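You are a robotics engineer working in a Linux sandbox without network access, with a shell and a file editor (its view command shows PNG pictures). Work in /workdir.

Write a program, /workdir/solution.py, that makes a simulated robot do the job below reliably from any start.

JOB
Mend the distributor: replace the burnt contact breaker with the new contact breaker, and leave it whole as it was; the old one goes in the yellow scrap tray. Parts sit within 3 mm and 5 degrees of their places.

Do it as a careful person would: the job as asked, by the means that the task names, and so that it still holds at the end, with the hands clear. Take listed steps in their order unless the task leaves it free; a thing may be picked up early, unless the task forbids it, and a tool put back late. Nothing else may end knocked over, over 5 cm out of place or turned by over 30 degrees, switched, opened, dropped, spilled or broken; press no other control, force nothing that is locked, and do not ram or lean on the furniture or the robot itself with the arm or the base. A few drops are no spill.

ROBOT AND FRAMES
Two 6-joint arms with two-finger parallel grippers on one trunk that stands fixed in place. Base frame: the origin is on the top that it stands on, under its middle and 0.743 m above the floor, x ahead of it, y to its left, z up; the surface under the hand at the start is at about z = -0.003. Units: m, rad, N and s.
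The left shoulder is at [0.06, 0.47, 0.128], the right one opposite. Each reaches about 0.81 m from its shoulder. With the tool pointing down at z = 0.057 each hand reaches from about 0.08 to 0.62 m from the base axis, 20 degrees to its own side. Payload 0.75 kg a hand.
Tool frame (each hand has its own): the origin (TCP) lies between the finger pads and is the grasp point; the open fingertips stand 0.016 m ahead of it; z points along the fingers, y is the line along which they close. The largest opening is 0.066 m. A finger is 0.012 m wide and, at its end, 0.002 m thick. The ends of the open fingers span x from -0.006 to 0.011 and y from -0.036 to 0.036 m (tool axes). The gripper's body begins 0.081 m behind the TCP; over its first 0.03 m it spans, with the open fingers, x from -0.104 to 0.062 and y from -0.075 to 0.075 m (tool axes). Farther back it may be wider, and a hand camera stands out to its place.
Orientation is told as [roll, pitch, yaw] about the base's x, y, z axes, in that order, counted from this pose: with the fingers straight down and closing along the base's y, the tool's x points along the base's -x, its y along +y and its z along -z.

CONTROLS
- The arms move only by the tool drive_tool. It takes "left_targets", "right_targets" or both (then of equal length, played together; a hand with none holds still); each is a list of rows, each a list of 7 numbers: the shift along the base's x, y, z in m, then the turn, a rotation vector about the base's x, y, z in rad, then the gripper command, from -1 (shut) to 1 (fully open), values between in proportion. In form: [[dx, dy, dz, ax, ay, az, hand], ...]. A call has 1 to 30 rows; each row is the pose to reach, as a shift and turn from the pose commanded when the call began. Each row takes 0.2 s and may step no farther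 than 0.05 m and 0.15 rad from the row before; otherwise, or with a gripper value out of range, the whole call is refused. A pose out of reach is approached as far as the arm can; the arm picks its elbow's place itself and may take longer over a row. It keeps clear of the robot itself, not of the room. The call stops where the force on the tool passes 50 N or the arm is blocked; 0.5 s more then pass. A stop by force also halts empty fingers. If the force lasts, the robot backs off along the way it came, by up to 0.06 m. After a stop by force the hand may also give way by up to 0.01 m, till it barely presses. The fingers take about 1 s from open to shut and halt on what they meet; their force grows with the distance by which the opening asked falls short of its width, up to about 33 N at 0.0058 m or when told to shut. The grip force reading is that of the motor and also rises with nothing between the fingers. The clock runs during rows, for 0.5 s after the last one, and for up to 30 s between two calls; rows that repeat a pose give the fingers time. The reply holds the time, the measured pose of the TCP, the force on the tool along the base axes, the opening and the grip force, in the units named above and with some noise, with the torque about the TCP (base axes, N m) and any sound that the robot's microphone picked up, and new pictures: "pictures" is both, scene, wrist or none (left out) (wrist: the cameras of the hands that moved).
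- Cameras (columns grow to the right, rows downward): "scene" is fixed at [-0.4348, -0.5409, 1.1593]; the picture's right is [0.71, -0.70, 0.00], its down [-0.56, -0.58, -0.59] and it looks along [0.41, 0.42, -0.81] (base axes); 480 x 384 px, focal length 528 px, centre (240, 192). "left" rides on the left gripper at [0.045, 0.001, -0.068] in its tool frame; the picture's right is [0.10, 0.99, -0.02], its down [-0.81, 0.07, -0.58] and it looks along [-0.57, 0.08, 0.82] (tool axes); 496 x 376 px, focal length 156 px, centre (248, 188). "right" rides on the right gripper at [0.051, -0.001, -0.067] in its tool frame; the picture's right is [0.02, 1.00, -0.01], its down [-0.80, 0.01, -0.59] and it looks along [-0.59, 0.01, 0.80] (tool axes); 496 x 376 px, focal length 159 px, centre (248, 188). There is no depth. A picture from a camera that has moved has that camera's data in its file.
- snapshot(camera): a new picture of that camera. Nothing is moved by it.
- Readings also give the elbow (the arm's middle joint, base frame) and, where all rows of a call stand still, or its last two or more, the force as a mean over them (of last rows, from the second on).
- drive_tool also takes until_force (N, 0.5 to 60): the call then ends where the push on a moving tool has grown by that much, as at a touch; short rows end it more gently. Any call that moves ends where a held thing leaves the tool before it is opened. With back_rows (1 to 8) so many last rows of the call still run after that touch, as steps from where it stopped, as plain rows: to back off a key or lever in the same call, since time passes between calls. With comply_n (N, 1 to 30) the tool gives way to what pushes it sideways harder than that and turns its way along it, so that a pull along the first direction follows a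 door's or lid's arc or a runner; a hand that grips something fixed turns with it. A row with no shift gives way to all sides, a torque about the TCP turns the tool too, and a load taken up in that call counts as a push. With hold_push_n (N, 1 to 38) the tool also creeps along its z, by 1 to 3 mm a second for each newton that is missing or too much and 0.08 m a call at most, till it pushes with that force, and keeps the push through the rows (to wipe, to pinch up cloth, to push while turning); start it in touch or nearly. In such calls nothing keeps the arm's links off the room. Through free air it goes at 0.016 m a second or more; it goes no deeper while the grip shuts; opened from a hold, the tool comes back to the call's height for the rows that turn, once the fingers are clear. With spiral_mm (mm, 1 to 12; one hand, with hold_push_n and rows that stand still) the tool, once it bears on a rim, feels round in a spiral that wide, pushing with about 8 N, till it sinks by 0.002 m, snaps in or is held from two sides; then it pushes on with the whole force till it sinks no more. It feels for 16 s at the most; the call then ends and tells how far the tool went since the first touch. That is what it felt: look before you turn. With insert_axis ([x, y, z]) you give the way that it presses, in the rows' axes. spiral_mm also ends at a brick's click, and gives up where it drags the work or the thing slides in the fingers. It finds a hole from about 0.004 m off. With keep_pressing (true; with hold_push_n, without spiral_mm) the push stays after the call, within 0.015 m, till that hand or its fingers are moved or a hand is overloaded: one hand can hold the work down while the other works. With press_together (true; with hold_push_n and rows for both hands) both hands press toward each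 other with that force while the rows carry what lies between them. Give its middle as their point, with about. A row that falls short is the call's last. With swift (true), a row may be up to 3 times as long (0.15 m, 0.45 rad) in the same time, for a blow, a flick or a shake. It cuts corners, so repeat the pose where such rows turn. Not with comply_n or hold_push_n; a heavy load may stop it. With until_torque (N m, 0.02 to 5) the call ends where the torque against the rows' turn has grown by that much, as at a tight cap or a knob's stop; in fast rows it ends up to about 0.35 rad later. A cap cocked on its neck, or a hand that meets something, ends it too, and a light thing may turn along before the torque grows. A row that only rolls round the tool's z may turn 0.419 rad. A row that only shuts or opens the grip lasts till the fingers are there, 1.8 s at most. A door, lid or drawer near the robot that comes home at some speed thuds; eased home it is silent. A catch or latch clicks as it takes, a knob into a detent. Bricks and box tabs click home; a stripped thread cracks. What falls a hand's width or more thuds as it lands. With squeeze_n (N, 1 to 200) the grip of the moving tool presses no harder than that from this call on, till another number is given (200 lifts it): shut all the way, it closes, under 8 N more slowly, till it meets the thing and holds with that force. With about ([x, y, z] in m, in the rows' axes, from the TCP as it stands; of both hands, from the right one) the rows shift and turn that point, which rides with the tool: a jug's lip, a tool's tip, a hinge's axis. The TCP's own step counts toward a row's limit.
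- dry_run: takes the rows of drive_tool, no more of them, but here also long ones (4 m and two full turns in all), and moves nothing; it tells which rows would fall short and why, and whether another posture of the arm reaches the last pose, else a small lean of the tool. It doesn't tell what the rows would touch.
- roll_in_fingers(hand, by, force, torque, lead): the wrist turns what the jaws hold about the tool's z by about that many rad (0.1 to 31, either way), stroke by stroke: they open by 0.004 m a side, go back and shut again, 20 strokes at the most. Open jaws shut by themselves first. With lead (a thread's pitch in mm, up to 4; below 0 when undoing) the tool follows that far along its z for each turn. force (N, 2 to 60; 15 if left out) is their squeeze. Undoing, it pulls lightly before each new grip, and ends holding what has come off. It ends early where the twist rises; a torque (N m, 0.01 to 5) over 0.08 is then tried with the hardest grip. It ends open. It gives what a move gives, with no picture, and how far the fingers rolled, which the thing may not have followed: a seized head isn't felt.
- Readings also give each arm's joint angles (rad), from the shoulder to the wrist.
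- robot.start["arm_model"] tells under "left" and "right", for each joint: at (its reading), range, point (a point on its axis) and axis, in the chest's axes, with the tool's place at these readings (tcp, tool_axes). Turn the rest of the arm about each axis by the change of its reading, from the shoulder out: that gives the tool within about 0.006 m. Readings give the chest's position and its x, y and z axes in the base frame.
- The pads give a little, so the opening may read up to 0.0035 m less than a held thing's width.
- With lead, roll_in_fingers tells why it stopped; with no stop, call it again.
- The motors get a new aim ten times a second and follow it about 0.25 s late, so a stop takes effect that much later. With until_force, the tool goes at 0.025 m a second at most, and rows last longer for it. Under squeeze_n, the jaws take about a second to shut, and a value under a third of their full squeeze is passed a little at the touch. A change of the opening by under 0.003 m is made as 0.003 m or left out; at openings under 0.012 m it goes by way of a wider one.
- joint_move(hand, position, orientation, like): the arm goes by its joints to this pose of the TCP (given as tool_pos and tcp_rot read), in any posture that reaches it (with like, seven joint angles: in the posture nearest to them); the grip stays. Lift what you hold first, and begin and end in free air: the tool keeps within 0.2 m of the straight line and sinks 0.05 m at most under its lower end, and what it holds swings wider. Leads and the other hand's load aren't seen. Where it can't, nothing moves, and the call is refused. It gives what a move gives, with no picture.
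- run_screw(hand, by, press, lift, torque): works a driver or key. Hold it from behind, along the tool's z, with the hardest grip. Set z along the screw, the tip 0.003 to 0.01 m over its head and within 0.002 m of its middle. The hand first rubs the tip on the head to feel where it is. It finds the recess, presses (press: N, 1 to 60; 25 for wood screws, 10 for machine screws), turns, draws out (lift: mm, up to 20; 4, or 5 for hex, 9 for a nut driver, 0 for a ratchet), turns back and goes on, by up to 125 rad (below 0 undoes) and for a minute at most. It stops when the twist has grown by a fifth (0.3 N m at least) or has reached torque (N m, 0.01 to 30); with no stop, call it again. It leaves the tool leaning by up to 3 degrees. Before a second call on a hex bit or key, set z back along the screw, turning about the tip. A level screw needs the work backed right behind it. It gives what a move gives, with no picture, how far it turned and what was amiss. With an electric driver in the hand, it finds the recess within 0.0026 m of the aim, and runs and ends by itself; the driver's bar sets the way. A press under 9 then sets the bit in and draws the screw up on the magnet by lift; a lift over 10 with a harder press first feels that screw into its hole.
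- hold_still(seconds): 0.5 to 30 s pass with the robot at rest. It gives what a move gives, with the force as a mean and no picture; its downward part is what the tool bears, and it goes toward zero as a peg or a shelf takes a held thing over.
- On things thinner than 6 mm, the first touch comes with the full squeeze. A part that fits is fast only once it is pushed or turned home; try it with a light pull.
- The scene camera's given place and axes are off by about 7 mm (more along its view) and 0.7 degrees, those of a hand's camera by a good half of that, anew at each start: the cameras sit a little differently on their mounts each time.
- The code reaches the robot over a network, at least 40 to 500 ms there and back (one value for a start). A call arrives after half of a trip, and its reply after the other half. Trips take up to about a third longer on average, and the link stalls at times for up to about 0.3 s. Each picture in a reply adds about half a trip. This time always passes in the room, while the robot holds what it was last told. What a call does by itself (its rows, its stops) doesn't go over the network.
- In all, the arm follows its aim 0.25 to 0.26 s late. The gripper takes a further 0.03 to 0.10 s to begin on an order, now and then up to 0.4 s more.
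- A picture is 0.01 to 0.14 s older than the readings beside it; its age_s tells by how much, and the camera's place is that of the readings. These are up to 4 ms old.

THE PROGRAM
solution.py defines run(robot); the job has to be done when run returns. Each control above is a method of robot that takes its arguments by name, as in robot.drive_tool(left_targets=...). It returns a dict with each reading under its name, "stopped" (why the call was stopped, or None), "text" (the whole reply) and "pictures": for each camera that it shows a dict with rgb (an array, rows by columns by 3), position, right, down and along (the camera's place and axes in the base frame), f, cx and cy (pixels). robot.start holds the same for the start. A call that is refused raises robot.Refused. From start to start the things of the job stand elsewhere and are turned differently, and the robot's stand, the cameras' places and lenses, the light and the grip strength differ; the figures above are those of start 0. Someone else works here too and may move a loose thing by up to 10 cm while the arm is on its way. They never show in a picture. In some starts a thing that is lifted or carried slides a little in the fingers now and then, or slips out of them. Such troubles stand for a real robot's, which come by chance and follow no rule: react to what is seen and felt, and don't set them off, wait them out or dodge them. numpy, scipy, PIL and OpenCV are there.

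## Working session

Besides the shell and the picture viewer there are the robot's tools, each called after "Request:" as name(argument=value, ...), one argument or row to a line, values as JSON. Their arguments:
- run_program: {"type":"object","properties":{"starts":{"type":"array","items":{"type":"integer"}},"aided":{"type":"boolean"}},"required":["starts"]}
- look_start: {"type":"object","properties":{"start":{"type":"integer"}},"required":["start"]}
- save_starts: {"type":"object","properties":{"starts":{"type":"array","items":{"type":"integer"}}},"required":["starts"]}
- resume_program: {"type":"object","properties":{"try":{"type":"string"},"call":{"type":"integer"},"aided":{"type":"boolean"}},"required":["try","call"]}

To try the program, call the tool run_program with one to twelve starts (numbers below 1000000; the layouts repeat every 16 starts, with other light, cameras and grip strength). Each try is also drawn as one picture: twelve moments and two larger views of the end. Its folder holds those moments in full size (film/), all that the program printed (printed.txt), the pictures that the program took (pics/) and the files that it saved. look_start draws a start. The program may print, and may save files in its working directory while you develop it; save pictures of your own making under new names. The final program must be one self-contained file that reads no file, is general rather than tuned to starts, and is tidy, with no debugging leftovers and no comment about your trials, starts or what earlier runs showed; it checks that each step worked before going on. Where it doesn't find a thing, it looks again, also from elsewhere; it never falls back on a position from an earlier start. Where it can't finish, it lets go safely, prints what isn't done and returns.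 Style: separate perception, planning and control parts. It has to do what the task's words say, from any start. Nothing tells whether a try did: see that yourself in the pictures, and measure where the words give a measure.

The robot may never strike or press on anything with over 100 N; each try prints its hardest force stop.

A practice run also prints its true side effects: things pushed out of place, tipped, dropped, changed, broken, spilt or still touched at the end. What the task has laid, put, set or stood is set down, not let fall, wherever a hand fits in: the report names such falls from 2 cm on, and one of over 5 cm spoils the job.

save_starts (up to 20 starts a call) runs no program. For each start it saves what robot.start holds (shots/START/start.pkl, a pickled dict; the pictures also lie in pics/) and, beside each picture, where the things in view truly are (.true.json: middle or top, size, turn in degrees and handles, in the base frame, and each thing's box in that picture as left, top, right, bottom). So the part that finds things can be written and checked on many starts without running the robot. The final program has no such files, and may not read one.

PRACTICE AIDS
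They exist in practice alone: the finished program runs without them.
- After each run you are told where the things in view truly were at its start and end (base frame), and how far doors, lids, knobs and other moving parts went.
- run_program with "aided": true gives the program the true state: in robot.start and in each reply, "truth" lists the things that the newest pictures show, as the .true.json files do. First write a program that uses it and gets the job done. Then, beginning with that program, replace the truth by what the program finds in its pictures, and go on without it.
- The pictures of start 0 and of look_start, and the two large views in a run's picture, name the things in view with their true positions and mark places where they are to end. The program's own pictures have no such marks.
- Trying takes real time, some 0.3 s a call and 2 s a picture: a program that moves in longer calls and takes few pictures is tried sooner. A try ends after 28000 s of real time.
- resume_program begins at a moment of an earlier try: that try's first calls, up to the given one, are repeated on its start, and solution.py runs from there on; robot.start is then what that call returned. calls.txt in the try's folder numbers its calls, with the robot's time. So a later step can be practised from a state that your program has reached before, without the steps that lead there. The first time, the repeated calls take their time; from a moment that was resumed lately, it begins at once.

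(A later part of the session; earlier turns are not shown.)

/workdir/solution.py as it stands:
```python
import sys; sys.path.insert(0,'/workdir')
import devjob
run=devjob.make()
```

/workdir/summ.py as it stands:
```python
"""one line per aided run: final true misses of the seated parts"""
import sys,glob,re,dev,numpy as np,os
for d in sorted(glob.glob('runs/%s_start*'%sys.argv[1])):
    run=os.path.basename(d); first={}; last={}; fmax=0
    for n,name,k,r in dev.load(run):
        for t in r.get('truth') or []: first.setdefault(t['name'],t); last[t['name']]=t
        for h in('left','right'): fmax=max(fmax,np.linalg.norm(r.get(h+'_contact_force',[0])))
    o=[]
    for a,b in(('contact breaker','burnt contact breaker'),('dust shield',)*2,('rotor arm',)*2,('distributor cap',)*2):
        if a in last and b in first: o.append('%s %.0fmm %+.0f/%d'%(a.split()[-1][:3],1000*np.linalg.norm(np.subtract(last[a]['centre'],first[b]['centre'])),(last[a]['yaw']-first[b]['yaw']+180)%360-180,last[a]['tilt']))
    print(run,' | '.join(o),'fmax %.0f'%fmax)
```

```bash
cd /workdir && cp prog.py solution.py; python summ.py 044; grep -H '!!!!' runs/044_start244/out.txt | cut -c1-200; ./lg 044_start233 225 260 f | cut -c1-260; echo; ./lg 044_start236 300 1090 | grep -v "grip [0-9]" | cut -c1-200
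```

```text
044_start232 bre 0mm +1/0 | shi 0mm +1/0 | arm 0mm +1/0 | cap 0mm +1/0 fmax 29
044_start233 bre 0mm +1/0 | shi 0mm +0/0 | arm 0mm +1/0 | cap 0mm +1/0 fmax 28
044_start234 bre 0mm +0/0 | shi 1mm -8/0 | arm 0mm +1/0 | cap 0mm +0/0 fmax 29
044_start235 bre 0mm +1/0 | shi 1mm +4/0 | arm 0mm +1/0 | cap 0mm +0/0 fmax 30
044_start236 bre 1mm +1/0 | shi 0mm +4/0 | arm 0mm +0/0 | cap 0mm +1/0 fmax 33
044_start237 bre 1mm +1/0 | shi 0mm +1/0 | arm 0mm +1/0 | cap 0mm +0/0 fmax 22
044_start238 bre 0mm +0/0 | shi 0mm +1/0 | arm 0mm +1/0 | cap 0mm +1/0 fmax 28
044_start239 bre 0mm +0/0 | shi 0mm +1/0 | arm 0mm +1/0 | cap 0mm +0/0 fmax 31
044_start244 bre 1mm +0/0 | shi 0mm +2/0 | arm 0mm +1/0 | cap 0mm +1/0 fmax 24
044_start245 bre 0mm +0/0 | shi 0mm -1/0 | arm 0mm +1/0 | cap 0mm -1/0 fmax 24
044_start246 bre 0mm +0/0 | shi 0mm +1/0 | arm 1mm +0/0 | cap 0mm -1/0 fmax 18
044_start247 bre 0mm -3/0 | shi 1mm +0/0 | arm 1mm +0/0 | cap 0mm +0/0 fmax 27
runs/044_start244/out.txt:#1043 !!!! The distributor is mended.
#229    creep l -> True dir [ 0.11 -0.04 -0.99] miss [ 0.54 -0.11 -0.12] [ 0.01  0.21 -0.00] 9.7/2 6.4/2 3.8/2 1.7/3 -0.2/2
#230   has_moved dust shield False TRUE [112.00  74.00  88.00] yaw -95.0 tilt 0
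#237    creep l -> True dir [-0.03 -0.00 -1.00] miss [-0.08  1.09 -3.64] [-0.11 -0.07  0.09] 14.0/3 10.7/3 7.4/4 4.5/2 1.8/3 1.0/3 -3.6/1
#238    grip 0.0 -> 65.0 {'squeeze_n': 15}
#239    grip 64.0 -> 65.1 {}
   #240 t=383.8 drive_tool: stopped in row 2 (left hand): the held thing left the tool; the commanded pose is now the measured one
#240    creep l -> exc dir [ 0.00 -0.03  1.00] miss [  0.34   0.57 -21.68] [ 0.57 -0.02 -0.12] 21.7/-0
#240 !!!! dust shield: the left arm stopped in row 2 (left hand): the held thing left the tool; the commanded pose is now the measured one; trying again
#240   choose_grip dust shield L w 55 [111.19  70.38 112.08] yaw -110 lean 0 cpu 0.1
#250    creep l -> True dir [-0.00 -0.00  1.00] miss [-0.07 -0.16  0.43] [0.00 0.04 0.16] 28.2/4 22.2/4 16.8/2 15.3/3 13.1/4 10.3/4 5.0/3 4.2/4 1.7/4 -0.4/4
#251    travel l [113.11  70.92 170.20] yaw -80 lean 0 miss [-0.08  0.52 -1.86]
#252    travel l [ 77.72  53.48 167.73] yaw 30 lean 0 miss [ 0.09 -0.26 -0.24]
#253    travel l [ 77.72  53.48 142.73] yaw 30 lean 0 miss [ 0.47  0.23 -0.99]
#254    grip 66.0 -> 66.0 {}
#256    travel l [ 77.72  53.48 167.73] yaw 30 lean 0 miss [-1.31 -0.32 -3.50]
#257    travel l [112.36  73.48 167.73] yaw -90 lean 0 miss [ 0.05 -0.67 -0.18]
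#258    travel l [112.36  73.48 142.73] yaw -90 lean 0 miss [0.14 0.46 2.76]
#260    travel l [112.36  73.48 167.73] yaw -90 lean 0 miss [ 0.84 -0.97  0.23]

#332   in hand: moved [0.05 0.21 0.39] [-0.02 -0.03 -0.43] score 1.56 [ 72.32  61.76 104.04] yaw -86.0 tilt 0.2 TRUE [ 69.00  64.00 104.00] yaw -87.0 tilt 0 w 26.1
#343   in hand: moved [-0.22  0.10  0.36] [ 0.01 -0.07  0.38] score 1.60 [  84.79 -186.39   17.01] yaw -0.3 tilt 0.4 TRUE [  78.00 -185.00   18.00] yaw -1.0 tilt 0 w 26.1
#349    creep r -> False dir [-0.02  0.01 -1.00] miss [-0.54  0.74 12.21] [-0.01  0.03  0.37] 28.7/2 21.8/1 18.6/2 14.1/1 12.3/5 12.2/11
#373   measure burnt breaker True [  83.27 -186.79   -5.67] yaw 0.5 tilt 0.1 TRUE [  77.00 -185.00   -5.00] yaw 0.0 tilt 0
#373 ===== 5 fit the new breaker t=673
#376   choose_grip new breaker L w 10.2 [150.50   1.38   9.59] yaw -73 lean 10 cpu 2.5
#385   measure new breaker True [146.49  17.09  -9.61] yaw -71.8 tilt 0.0 TRUE [142.00  19.00  -9.00] yaw -73.0 tilt 0
#385   choose_grip new breaker L w 10.2 [151.54   2.18   9.04] yaw -62 lean 10 cpu 2.7
#416   in hand: moved [ 2.29 -0.26 -1.75] [-0.67 -0.75  1.93] score 1.80 [145.10  15.76   9.87] yaw -73.7 tilt 1.2 TRUE [141.00  17.00   9.00] yaw -74.0 tilt 0 w 8.7
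#423   in hand: moved [0.02 0.01 0.06] [-0.02 -0.03  0.38] score 1.92 [109.96 -46.81  10.22] yaw -90.6 tilt 0.5 TRUE [105.00 -45.00   9.00] yaw -91.0 tilt 1 w 8.7
#429    creep l -> False dir [-0.01  0.02 -1.00] miss [-0.20  0.01 14.26] [-0.24 -0.10  0.19] 24.1/2 20.8/1 19.0/2 14.8/2 14.5/2 14.2/8
#439   choose_grip new breaker R w 25.4 [114.84 -45.84  10.11] yaw -10 lean 10 cpu 0.2
#455   measure new breaker True [109.02 -47.60  -9.40] yaw -89.8 tilt 0.0 TRUE [105.00 -46.00  -9.00] yaw -90.0 tilt 0
#455   choose_grip new breaker R w 25.4 [113.86 -47.70   9.26] yaw -10 lean 10 cpu 0.2
#486   in hand: moved [0.06 0.38 0.23] [0.01 0.00 0.38] score 1.92 [109.66 -47.43   8.29] yaw -89.9 tilt 0.1 TRUE [106.00 -45.00   9.00] yaw -90.0 tilt 0 w 25.7
#489   in hand: moved [-0.13  0.01  0.04] [-0.02 -0.08 -0.61] score 1.68 [ 60.51  61.18 120.78] yaw -85.8 tilt 0.1 TRUE [ 57.00  63.00 122.00] yaw -86.0 tilt 0 w 25.7
#508 !!!! new breaker: the hand did not get on its line; trying again
#509   in hand: moved [ 0.22  0.11 -0.05] [-0.02 -0.07 -1.06] score 1.76 [69.01 60.09 98.08] yaw -85.2 tilt 0.7 TRUE [66.00 62.00 99.00] yaw -86.0 tilt 1 w 25.7
#519   in hand: moved [-0.08  0.00 -0.07] [-0.02 -0.07  0.15] score 1.81 [ 66.32  61.36 118.80] yaw -86.6 tilt 0.0 TRUE [ 63.00  63.00 119.00] yaw -87.0 tilt 0 w 25.7
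#538   in hand: moved [ 0.09  0.00 -0.02] [-0.03 -0.07 -0.60] score 1.74 [72.97 62.22 98.18] yaw -85.7 tilt 0.2 TRUE [70.00 64.00 99.00] yaw -87.0 tilt 0 w 25.7
#544    creep r -> False dir [-0.05  0.01 -1.00] miss [0.07 0.30 2.53] [ 0.47 -0.07  0.07] 15.7/0 12.9/5 6.8/2 4.7/2 3.0/3 2.5/8
#547    press r clicked False -0.0/3/7 -0.2/13/5 2.6/-3/6 side [0.09 0.01]
#573   measure new breaker True [99.33 54.23 85.69] yaw 45.8 tilt 0.2 TRUE [69.00 65.00 86.00] yaw -87.0 tilt 0
#573   sits_right new breaker False [26.87 -8.84  0.18] [  0.38   2.76 132.92] TRUE [69.00 65.00 86.00] yaw -87.0 tilt 0
#573   choose_grip new breaker L w 25.4 [ 96.67  56.25 105.14] yaw 137 lean 2 cpu 0.5
#589   measure new breaker True [71.74 63.59 84.98] yaw -87.7 tilt 2.3 TRUE [69.00 65.00 86.00] yaw -87.0 tilt 0
#589   choose_grip new breaker L w 25.4 [ 75.30  63.70 104.35] yaw 2 lean 2 cpu 0.6
#622   in hand: moved [-0.35  0.47 -0.08] [ 0.09  0.03 -1.26] score 1.75 [ 71.34  63.18 103.79] yaw -86.5 tilt 2.0 TRUE [ 68.00  65.00 104.00] yaw -87.0 tilt 2 w 26.0
#630   in hand: moved [0.02 0.06 0.06] [ 0.01 -0.02 -0.05] score 1.87 [ 61.13  62.86 123.15] yaw -86.1 tilt 0.2 TRUE [ 57.00  65.00 124.00] yaw -86.0 tilt 0 w 26.0
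#644   in hand: moved [-0.01 -0.03  0.11] [ 0.01 -0.01 -0.24] score 1.77 [71.74 62.32 97.78] yaw -85.9 tilt 0.6 TRUE [68.00 65.00 99.00] yaw -86.0 tilt 1 w 26.0
#647    creep l -> False dir [-0.02  0.00 -1.00] miss [ 0.72 -0.25 11.58] [ 0.00  0.02 -0.01] 13.5/1 12.1/8 11.6/12
   #649 t=1133.5 drive_tool: the left tool went since the first touch: [0.0, 0.0002, -0.0107] | stopped in row 3 (left hand): it sank and bears again, or is held from two sides; the commanded pose is 
#649    seek l clicked False -0.2/6/1 -10.6/4/0 side [-0.08  0.25]
#653    press l clicked False 0.0/-1/1 0.0/-0/2 -0.0/10/3 -0.0/1/1 side [0.00 0.01]
#676   measure new breaker True [72.04 62.16 84.93] yaw -86.4 tilt 0.1 TRUE [69.00 64.00 86.00] yaw -86.0 tilt 0
#676   sits_right new breaker True [-0.11 -0.66 -0.71] [-0.92 -1.01 -0.12] TRUE [69.00 64.00 86.00] yaw -86.0 tilt 0
#676 ===== 6 put the dust shield back t=1176
#679   choose_grip dust shield L w 55 [ 18.55 221.61  14.86] yaw -90 lean 0 cpu 0.1
#688   measure dust shield True [ 18.63 224.30  -8.93] yaw -90.0 tilt 0.0 TRUE [ 16.00 226.00  -9.00] yaw -87.0 tilt 0
#688   choose_grip dust shield L w 55 [ 18.63 220.90  14.60] yaw -90 lean 0 cpu 0.1
#713   in hand: moved [0.28 0.49 0.53] [ 0.02 -0.20  0.00] score 3.04 [ 18.94 224.27   8.75] yaw -90.0 tilt 0.3 TRUE [ 16.00 226.00   9.00] yaw -87.0 tilt 0 w 56.6
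#716   in hand: moved [-0.01  0.02 -0.04] [-0.05  0.00  0.00] score 2.58 [ 87.15  64.64 127.29] yaw -86.2 tilt 0.3 TRUE [ 83.00  66.00 127.00] yaw -83.0 tilt 0 w 56.6
#744   in hand: moved [0.02 0.02 0.04] [-0.04 -0.00  0.00] score 2.65 [86.64 64.55 94.43] yaw -86.3 tilt 0.1 TRUE [83.00 66.00 95.00] yaw -83.0 tilt 0 w 56.6
#748    creep l -> False dir [ 0.00 -0.06 -1.00] miss [0.14 0.06 4.29] [-0.16  0.13 -0.09] 7.7/3 7.2/8 4.7/9 4.3/16
#749    press l clicked False -0.1/3/1 side [0.01 0.00]
#773   measure dust shield True [86.97 64.35 85.70] yaw -86.3 tilt 0.1 TRUE [83.00 66.00 86.00] yaw -83.0 tilt 0
#773   sits_right dust shield True [-0.20  0.17  0.02] [-0.05  0.23 -0.00] TRUE [83.00 66.00 86.00] yaw -83.0 tilt 0
#773 ===== 7 put the rotor arm back t=1342
#776   choose_grip rotor arm L w 21.6 [128.94 181.88   9.67] yaw -60 lean 0 cpu 0.1
#784   measure rotor arm True [127.14 184.30  -9.19] yaw -59.7 tilt 0.0 TRUE [127.00 181.00  -9.00] yaw -61.0 tilt 0
#784   choose_grip rotor arm L w 21.6 [128.04 181.02   9.16] yaw -75 lean 0 cpu 0.1
#811   in hand: moved [ 0.05  0.41 -0.35] [ 0.01 -0.04  0.17] score 2.13 [126.18 184.34   9.01] yaw -59.9 tilt 0.2 TRUE [126.00 180.00   9.00] yaw -61.0 tilt 0 w 21.8
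#815   in hand: moved [ 0.12  0.04 -0.26] [0.07 0.02 0.29] score 2.02 [ 87.58  64.75 140.33] yaw -86.4 tilt 0.5 TRUE [ 84.00  60.00 140.00] yaw -87.0 tilt 0 w 21.8
#834   in hand: moved [-0.06  0.02 -0.01] [ 0.06 -0.04  0.15] score 1.97 [ 86.29  64.74 127.81] yaw -86.3 tilt 0.4 TRUE [ 83.00  60.00 127.00] yaw -87.0 tilt 0 w 21.8
#841    creep l -> False dir [ 0.00 -0.04 -1.00] miss [0.52 0.15 4.11] [-0.33  0.04 -0.00] 17.0/2 13.5/2 11.5/2 8.3/3 5.2/3 4.2/7 4.1/14
#847    press l clicked False -0.1/18/2 -0.1/17/3 -0.1/16/7 -0.6/21/3 -3.3/20/1 -4.6/8/3 side [-0.14 -0.34]
#867   measure rotor arm True [ 87.07  63.57 112.48] yaw -86.1 tilt 0.1 TRUE [ 84.00  60.00 113.00] yaw -87.0 tilt 0
#867   sits_right rotor arm False [ 0.19 -0.19  0.76] [0.43 0.00 0.20] TRUE [ 84.00  60.00 113.00] yaw -87.0 tilt 0
#876    creep l -> False dir [-0.03 -0.05 -1.00] miss [0.53 0.87 8.66] [-0.13 -0.10 -0.13] 11.8/1 8.7/4 8.7/9
   #886 t=1528.2 drive_tool: heard: snap
#887    press l clicked True -0.0/8/3 0.0/9/5 -0.1/12/5 -0.1/17/4 -0.1/19/4 -0.1/22/4 -0.2/23/8 -0.2/30/2 -0.2/29/4 -0.9/33/4 -1.0/2/1 side [-0.10  0.47]
#902   measure rotor arm True [ 86.80  64.01 111.47] yaw -85.9 tilt 0.5 TRUE [ 84.00  60.00 112.00] yaw -87.0 tilt 0
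#902   sits_right rotor arm True [-0.04  0.22 -0.33] [ 0.71 -0.05  0.03] TRUE [ 84.00  60.00 112.00] yaw -87.0 tilt 0
#902 ===== 8 put the cap back t=1560
#902   choose_grip cap L w 54.2 [102.18 281.60  42.85] yaw -90 lean 0 cpu 0.4
#913   measure cap True [100.40 280.88  -8.50] yaw -87.9 tilt 0.0 TRUE [ 99.00 282.00  -9.00] yaw -89.0 tilt 0
#913   choose_grip cap L w 54.2 [100.53 277.49  43.03] yaw -88 lean 0 cpu 0.4
#947   in hand: moved [0.28 0.44 0.42] [-0.00  0.13  0.01] score 1.61 [ 99.92 281.49   9.17] yaw -87.9 tilt 0.4 TRUE [ 98.00 282.00   9.00] yaw -89.0 tilt 0 w 56.0
#950   in hand: moved [ 0.15 -0.02 -0.11] [0.04 0.03 0.03] score 1.76 [ 85.42  62.76 143.69] yaw -85.8 tilt 0.2 TRUE [ 82.00  64.00 143.00] yaw -86.0 tilt 0 w 56.0
#973   in hand: moved [-0.05  0.11 -0.05] [-0.07 -0.07 -0.04] score 1.73 [86.57 64.25 92.18] yaw -85.7 tilt 0.1 TRUE [83.00 66.00 92.00] yaw -86.0 tilt 0 w 56.0
   #979 t=1681.9 drive_tool: heard: snap
#979    creep l -> False dir [-0.01 -0.01 -1.00] miss [0.28 0.33 2.68] [-0.25 -0.17  0.03] 9.9/1 9.3/2 7.8/2 5.4/3 3.8/5 2.7/14
#980    press l clicked True -0.0/6/4 side [0.01 0.11]
#1006   measure cap True [86.81 63.69 81.79] yaw -85.7 tilt 0.1 TRUE [83.00 66.00 82.00] yaw -86.0 tilt 0
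#1006   sits_right cap True [ 0.04 -0.38 -0.29] [ 0.05 -0.13  0.11] TRUE [83.00 66.00 82.00] yaw -86.0 tilt 0
#1006 ===== 9 see that the burnt breaker is still in the tray t=1730
#1017   measure burnt breaker False [  83.27 -186.79   -5.67] yaw 0.5 tilt 0.1 TRUE [  90.00 -158.00   -5.00] yaw -3.0 tilt 0
#1017 !!!! burnt breaker: the burnt breaker is not where it should be; trying again
#1067   suspects burnt breaker 24 views [[96, -156, -9], [142, 34, -9], [82, -356, -9]] TRUE [  90.00 -158.00   -5.00] yaw -3.0 tilt 0
#1076   measure burnt breaker True [  96.33 -159.39   -5.87] yaw -3.1 tilt 0.0 TRUE [  90.00 -158.00   -5.00] yaw -3.0 tilt 0
#1084   measure burnt breaker True [  96.52 -159.27   -5.78] yaw -2.2 tilt 0.0 TRUE [  90.00 -158.00   -5.00] yaw -3.0 tilt 0
#1084 !!!! The distributor is mended.
```

```bash
cd /workdir && ls && wc -l src/*.py && cmp prog.py solution.py && echo same
```

```text
__pycache__
a.log
a.txt
an1.py
b.log
b.txt
ba0.py
benches.pkl
bsheet.py
build.py
caps.pkl
cz.py
dev.py
dev_sol.py
devjob.py
drop2.py
drops.py
e1.py
e2.py
e3.py
e4.py
e5.py
e6.py
e60.py
e61.py
e62.py
e63.py
e64.py
e65.py
e7.py
e70.py
e8.py
e9.py
ed.py
ex.py
exp1.py
fake.py
flipa.pkl
flipb.pkl
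guard.pkl
jl.pkl
jl.py
kins.pkl
lg
lib0.py
mksurv.py
o1.txt
o2.txt
off.py
own.pkl
pics
pl.py
plot.py
prog.py
prog_v1.py
prog_v2.py
prog_v3.py
prog_v4.py
prog_v5.py
rotorhand.pkl
rp.py
runs
sheet.py
shots
sol_drop36.py
solution.py
src
src_bak_ctx5
start0
summ.py
surv
t1.py
t10.py
t11.py
t12.py
t13.py
t14.py
t15.py
t16.py
t17.py
t18.py
t19.py
t2.py
t20.py
t21.py
t22.py
t3.py
t30.py
t31.py
t32.py
t33.py
t34.py
t35.py
t36.py
t37.py
t38.py
t4.py
t40.py
t41.py
t42.py
t43.py
t44.py
t45.py
t46.py
t47.py
t48.py
t49.py
t5.py
t50.py
t51.py
t52.py
t53.py
t54.py
t55.py
t56.py
t57.py
t58.py
t59.py
t6.py
t60.py
t61.py
t62.py
t63.py
t64.py
t65.py
t66.py
t67.py
t68.py
t69.py
t7.py
t70.py
t71.py
t72.py
t73.py
t74.py
t75.py
t76.py
t77.py
t78.py
t79.py
t8.py
t80.py
t81.py
t82.py
t83.py
t84.py
t9.py
tile.py
tl.py
tt.py
unused.py
v3.pkl
view
vis.py
   142 src/00_head.py
    82 src/10_model.py
   290 src/15_shapes.py
   234 src/20_calib.py
   198 src/30_fit.py
   220 src/40_find.py
   220 src/45_bench.py
   379 src/50_plan.py
   164 src/60_control.py
   411 src/70_job.py
  2340 total
same
```

```bash
cd /workdir && cat src/70_job.py
```

```text
# ======================================================================================
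# The job
# ======================================================================================

class Job:
    """Carries out the repair with one arm at a time, while the other rests."""

    ATTEMPTS, TRIES_IN_ONE_GRIP = 24, 6

    def __init__(self, robot):
        self.arms = [Arm(robot, "left"), Arm(robot, "right")]
        self.arm = self.bench = self.planner = None
        self.held = self.grip = None
        self.tries_in_grip = 0

    def steps(self):
        """What has to be done, in its order."""
        return [("survey the bench", self.survey),
                ("take off the cap", lambda: self.take_off(self.bench.cap)),
                ("take off the rotor arm", lambda: self.take_off(self.bench.rotor)),
                ("take off the dust shield", lambda: self.take_off(self.bench.shield)),
                ("put the burnt breaker in the tray", self.scrap),
                ("fit the new breaker", lambda: self.fit(self.bench.breaker)),
                ("put the dust shield back", lambda: self.fit(self.bench.shield)),
                ("put the rotor arm back", lambda: self.fit(self.bench.rotor)),
                ("put the cap back", lambda: self.fit(self.bench.cap)),
                ("see that the burnt breaker is still in the tray", self.scrap)]

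    # ---- steps ----

    def survey(self):
        """Calibrate the arms and find the things; if need be once more, from other places."""
        for arm in self.arms:
            arm.travel(resting_pose(arm.side))
        try:
            self.survey_from(0)
        except StepFailed as failure:
            print(f"survey: {failure}; looking again")
            self.survey_from(0.02)

    def survey_from(self, farther):
        calibrator = Calibrator(arm.kin for arm in self.arms)
        for arm in reversed(self.arms):
            for tool in survey_poses(arm.side, farther):
                if arm.kin.margin(tool) > 0.03:
                    arm.travel(tool)
                    calibrator.add(arm.look())
            arm.travel(resting_pose(arm.side))
        calibrator.solve()
        self.bench = Bench(calibrator.views, calibrator.cloud)
        self.planner = Planner(self.bench, [arm.kin for arm in self.arms])

    def take_off(self, part):
        self.persist(part, lambda: self.transfer(part, Stage.STANDING))

    def scrap(self):
        burnt = self.bench.burnt
        self.persist(burnt, lambda: self.lies_in_tray(burnt)
                     or (self.transfer(burnt, Stage.GOAL) and self.lies_in_tray(burnt)))

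    def fit(self, part):
        self.persist(part, lambda: self.transfer(part, Stage.GOAL) and self.secure(part))

    def persist(self, part, attempt):
        for _ in range(self.ATTEMPTS):
            try:
                self.recover()
                if attempt():
                    return
            except Setback as setback:
                print(f"{part.name}: {setback}; trying again")
        raise StepFailed(f"the {part.name} did not get to its place")

    def transfer(self, part, stage):
        """Take a part and put it down as near to a stage as one grip allows; true if it has got there."""
        stages = list(Stage)[stage:]
        if self.held is None:
            self.take(part, stages)
        return self.put(stages) == stage

    def secure(self, part):
        """Check that a part sits in its seat, and press it home if it does not."""
        in_line, is_home = self.seating(part)
        if in_line and not is_home and part is not self.bench.shield:
            self.press_from_above(part)
            in_line, is_home = self.seating(part)
        return in_line and is_home

    # ---- moving about ----

    def free_arms(self):
        """The arms that may move now, the one in use first."""
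        return [self.arm] if self.held else sorted(self.arms, key=lambda arm: arm is not self.arm)

    def use(self, kin):
        arm = next(arm for arm in self.arms if arm.kin is kin)
        if self.arm not in (None, arm):
            self.go(resting_pose(self.arm.side))
        self.arm = arm

    @property
    def load(self):
        return self.held and self.bench.shape(self.held, inverse(self.grip.tool))

    def try_to_go(self, target):
        space = self.planner.space(self.arm.kin, self.arm.opening, self.load)
        for needed in (NEAR_GAPS[0], MM, -3 * MM):
            if (start := space.way_out(self.arm.goal, needed)) is not None:
                break
        else:
            return False
        route = space.route(start, target)
        if route and not self.arm.creep(start, resistance=8):
            raise Setback("the hand met something on its way")
        for tool in route or ():
            self.arm.travel(tool)
            self.check_hold()
        return bool(route)

    def go(self, target):
        if not self.try_to_go(target):
            raise Setback(f"there is no free way for the {self.arm.hand} arm")

    def open(self, opening):
        if self.held is None and abs(self.arm.aimed_opening - opening) > MM:
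            self.arm.grip(opening)

    # ---- looking ----

    def look_from(self, tools):
        views = []
        for tool in tools:
            if self.try_to_go(tool):
                self.open(FULL_OPENING)
                views.append(self.arm.look(self.load))
        return views

    def look_round(self, part, count=3, least_rise=0.032):
        """Views of where a part is believed to be, with the hand that much above it; if need be by the other arm."""
        for arm in self.free_arms():
            space = self.planner.space(arm.kin, FULL_OPENING, self.load)
            if tools := space.viewpoints(part.thing, self.bench.things(part), count + part.fallen, least_rise):
                self.use(arm.kin)
                if views := self.look_from(tools[::1 if arm.meant[5] < 0 else -1]):
                    return views
        return []

    def look_over(self):
        """Views of the whole bench."""
        views = []
        for arm in self.free_arms():
            self.use(arm.kin)
            space = self.planner.space(arm.kin, FULL_OPENING, self.load)
            views += self.look_from([view.tool for view in self.bench.overview
                                     if view.kin is arm.kin and space.gap(view.tool) >= TRAVEL_GAP])
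        return views

    def search(self, part):
        """Look over the bench, and closely at all that may be the part."""
        last_seen = part.thing
        for least in (Bench.CERTAIN, Bench.RECOGNISED):
            views = self.look_over()
            if part is self.bench.tray:
                self.bench.spot_tray(views)
            else:
                any(self.examine(part, guess, least) for guess in self.bench.suspects(part, views))
            if not part.lost:
                return
            part.thing, part.fallen = last_seen, part is not self.bench.tray
        raise StepFailed(f"the {part.name} is nowhere to be seen")

    def examine(self, part, guess, least):
        part.thing = guess
        self.mind_cap(part, guess.frame)
        self.use(self.planner.nearest_arm(guess))
        views = self.look_round(part, least_rise=0.032 + part.fallen * guess.ball[1])
        return bool(views) and self.bench.measure(part, views, least)

    def inspect(self, part):
        """Measure a part from close by; gives the views."""
        views = self.look_round(part)
        if not views:
            raise StepFailed(f"there is no way to look at the {part.name}")
        if not self.bench.measure(part, views):
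            raise Setback(f"the {part.name} is not where it should be")
        return views

    def check_neighbours(self, part, views):
        """See to the other loose things that these views do not show in their places."""
        for other in self.bench.parts:
            if other is not part and not other.seated and self.bench.seems_gone(other, views):
                self.check_place(other)

    def check_place(self, part):
        """See from above that a loose thing is where it was."""
        if self.held is None:
            self.use(self.planner.nearest_arm(part.thing))
        part.lost = any(self.bench.has_moved(part, view) for view in self.look_round(part, 1, 0.06))
        if part.lost:
            raise Setback(f"the {part.name} has been moved")

    def mind_cap(self, part, place):
        """Check on the parked cap before the hand goes low near it, since it is tall enough to be in the way."""
        cap = self.bench.cap
        if not (part is cap or cap.seated or self.bench.is_on_top(place)) and cap.thing:
            if distance(cap.thing.frame, place) < 0.28:
                self.check_place(cap)

    def lies_in_tray(self, part):
        if part is self.held or not self.bench.is_in_tray(part):
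            return False
        self.check_place(self.bench.tray)
        self.inspect(part)
        return self.bench.is_in_tray(part)

    def seating(self, part):
        """Whether a part is in line with its seat, and whether it is all the way down."""
        views = self.inspect(part)
        part.thing, _ = fit_edges(part.thing, views, leeway(2, 3, 4, 3 if part.period else 0), self.bench.things(part))
        miss = difference(part.thing.frame, part.seat)
        most_proud = 0.6 * MM if part.clicks and not self.arm.clicked else 2 * MM
        return (np.hypot(*miss[:2]) < 2.8 * MM and abs(miss[5]) < 3.2 * DEG,
                -3 * MM < miss[2] < most_proud and np.hypot(*miss[3:5]) < 3.5 * DEG)

    # ---- taking ----

    def take(self, part, stages):
        self.mind_cap(part, part.thing.frame)
        self.use(self.planner.nearest_arm(part.thing) if part.fallen else self.planner.choose_grip(part, stages)[0])
        self.check_neighbours(part, self.inspect(part))
        kin, grip, way = self.planner.choose_grip(part, stages)
        lift = self.planner.lift(part, part.thing.frame)
        self.use(kin)
        self.open(self.planner.opening(grip.hold))
        try:
            self.reach_round(part, grip, way)
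            self.close_on(part, grip)
        except Setback:
            self.planner.bad_tools.append(way.end)
            raise
        if not self.arm.creep(shifted(self.arm.goal, lift * UP), resistance=25):
            raise Setback("it does not come up")
        self.check_hold()

    def reach_round(self, part, grip, way):
        self.go(way.hover)
        if self.bench.has_moved(part, self.arm.look()):
            raise Setback("it has been moved")
        if not self.arm.creep(way.entry):
            raise Setback("the hand met something on its way")
        play = (self.arm.opening - grip.hold.width * self.bench.scale * MM) / 2
        self.arm.line_up(way, PAD_POINT, np.clip(play / 3, 0.7 * MM, 1.2 * MM))
        if self.bench.has_moved(part, self.arm.look()):
            raise Setback("it has been moved")
        if not self.arm.creep(way.end) and np.linalg.norm(difference(way.end, self.arm.tool)[:3]) > 4 * MM:
            self.arm.move(way.entry, 5 * MM)
            raise Setback("the fingers did not get round it")

    def close_on(self, part, grip):
        self.arm.grip(0, squeeze_n=part.squeeze)
        if not self.fits_fingers(grip):
            self.release(grip)
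            raise Setback("the fingers did not close on it")
        self.arm.relax()
        in_hand = part.thing.at(inverse(self.arm.tool) @ part.thing.frame)
        axis = in_hand.frame[:3, 2]
        squared = in_hand.turned(np.cross(axis, unit(axis * [1, 0, 1])), PAD_POINT)
        centred = shifted(squared.frame, -squared.to_world(grip.hold.point) * [0, 1, 0])
        self.held, self.grip, self.tries_in_grip = part, Grip(inverse(centred), grip.hold), 0
        part.thing, part.seated = None, False

    def fits_fingers(self, grip):
        width = grip.hold.width * self.bench.scale * MM
        return max(width - 4.5 * MM, MM) < self.arm.opening < width + 4 * MM

    def check_hold(self):
        if self.held and not self.fits_fingers(self.grip):
            raise Setback("it has slipped out of the fingers")

    # ---- putting down ----

    def check_grip(self):
        """See how the held part lies in the fingers; gives how far it has moved there."""
        view = self.arm.look()
        believed = self.bench.shape(self.held, view.tool @ inverse(self.grip.tool))
        seen, score = fit_in_hand(believed, view, self.bench.things(), is_round=not self.held.period)
        if score < Bench.GLIMPSED:
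            return 0.0
        self.grip = Grip(inverse(seen.frame) @ view.tool, self.grip.hold)
        return seen.offset_from(believed)

    def choose_way(self, stages):
        return self.planner.choose_way(self.arm.kin, self.held, self.grip, stages)

    def put(self, stages):
        part = self.held
        self.tries_in_grip += 1
        if self.tries_in_grip > self.TRIES_IN_ONE_GRIP:
            stages = [stage for stage in stages if stage != Stage.GOAL]
        self.check_grip()
        stage, way = self.choose_way(stages)
        if part.scrap and stage == Stage.GOAL:
            self.check_place(self.bench.tray)
        self.mind_cap(part, way.end)
        for _ in range(3):
            self.go(way.hover)
            slid = self.check_grip()
            stage, way = self.choose_way(list(Stage)[stage:])
            if slid < 1.5 * MM and distance(way.hover, self.arm.goal) < 5 * MM:
                break
        else:
            self.go(way.hover)
        if not self.arm.creep(way.entry):
            raise Setback("it met something on its way")
        at_seat = stage == Stage.GOAL and not part.scrap
        if at_seat:
            self.insert(part, way)
        else:
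            self.set_down(way)
        part.thing, part.seated = self.bench.shape(part, way.end @ inverse(self.grip.tool)), at_seat
        part.fallen = not at_seat and (part.fallen or tilt(part.thing.frame) > 10 * DEG)
        self.release(self.grip)
        return stage

    def set_down(self, way):
        highest = way.end[2, 3] + (7 if self.tries_in_grip == 1 else 15) * MM
        if self.arm.creep(shifted(way.end, -14 * MM * UP)) or self.arm.tool[2, 3] > highest:
            self.planner.bad_spots.append(way.end[:3, 3])
            self.arm.move(way.entry, 5 * MM)
            raise Setback("it did not come to rest where it should")
        self.arm.relax()

    def insert(self, part, way):
        arm = self.arm
        arm.clicked = False
        arm.line_up(way, inverse(self.grip.tool)[:3, 3], 0.6 * MM)
        if self.check_grip() > 1.5 * MM:
            arm.move(way.entry, 5 * MM)
            raise Setback("it has slid in the fingers")
        for seeks_left in (2, 1, 0):
            arm.creep(at_height(arm.goal, way.end[2, 3] - 3 * MM), steer=False, resistance=9 - 2 * seeks_left)
            if arm.tool[2, 3] - way.end[2, 3] < 2.8 * MM or arm.clicked:
                break
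            if not seeks_left:
                arm.move(way.entry, 5 * MM)
                raise Setback("it caught before its seat")
            arm.seek()
        arm.press(32 if part.clicks else 10, depth=3 * MM)

    def press_from_above(self, part):
        arms = sorted(self.arms, key=lambda arm: arm is not self.arm)
        arm, way = next(((arm, way) for arm in arms if (way := self.planner.pressing_way(arm.kin, part))), (None, None))
        if arm is None:
            raise StepFailed(f"no hand gets at the top of the {part.name}")
        self.use(arm.kin)
        self.open(0)
        self.go(way.hover)
        arm.creep(way.entry)
        arm.line_up(way, PAD_POINT, 1.5 * MM)
        arm.clicked = False
        arm.creep(shifted(way.end, -8 * MM * UP), steer=False)
        arm.press(42 if part.clicks else 20)
        arm.creep(way.entry)

    def release(self, grip):
        """Open the fingers and draw them back."""
        self.held = self.grip = None
        self.arm.grip(self.planner.opening(grip.hold))
        self.arm.creep(self.arm.goal @ pose([0, 0, -0.024]))

    # ---- when things go wrong ----

    def recover(self):
        """Open the hand if its part has left the grip, and find whatever is lost."""
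        if self.held and not (self.arm.holding and self.fits_fingers(self.grip)):
            part, grip = self.held, self.grip
            part.thing = self.bench.dropped(part, self.arm.tool @ inverse(grip.tool))
            part.lost = part.fallen = True
            self.held = self.grip = None
            self.arm.grip(self.planner.opening(grip.hold))
        for part in (self.bench.cap, *reversed(self.bench.parts)):
            if part.lost:
                self.search(part)

    def let_go(self):
        """Set down what is held, and take the hands out of the way."""
        if self.held:
            with contextlib.suppress(StepFailed):
                self.persist(self.held, lambda: self.held is None or self.put(list(Stage)[1:]))
        if self.held:
            with contextlib.suppress(StepFailed):
                self.arm.creep(at_height(self.arm.goal, self.bench.floor))
            self.release(self.grip)
        if self.arm:
            self.go(resting_pose(self.arm.side))


def run(robot):
    job = Job(robot)
    steps = job.steps()
    try:
        while steps:
            steps[0][1]()
            steps.pop(0)
        print("The distributor is mended.")
    except Exception as failure:
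        print(f"Stopped: {failure}. Not done: {', '.join(name for name, _ in steps)}.")
    try:
        job.let_go()
    except Exception as failure:
        print(f"The hands are not clear: {failure}.")
```

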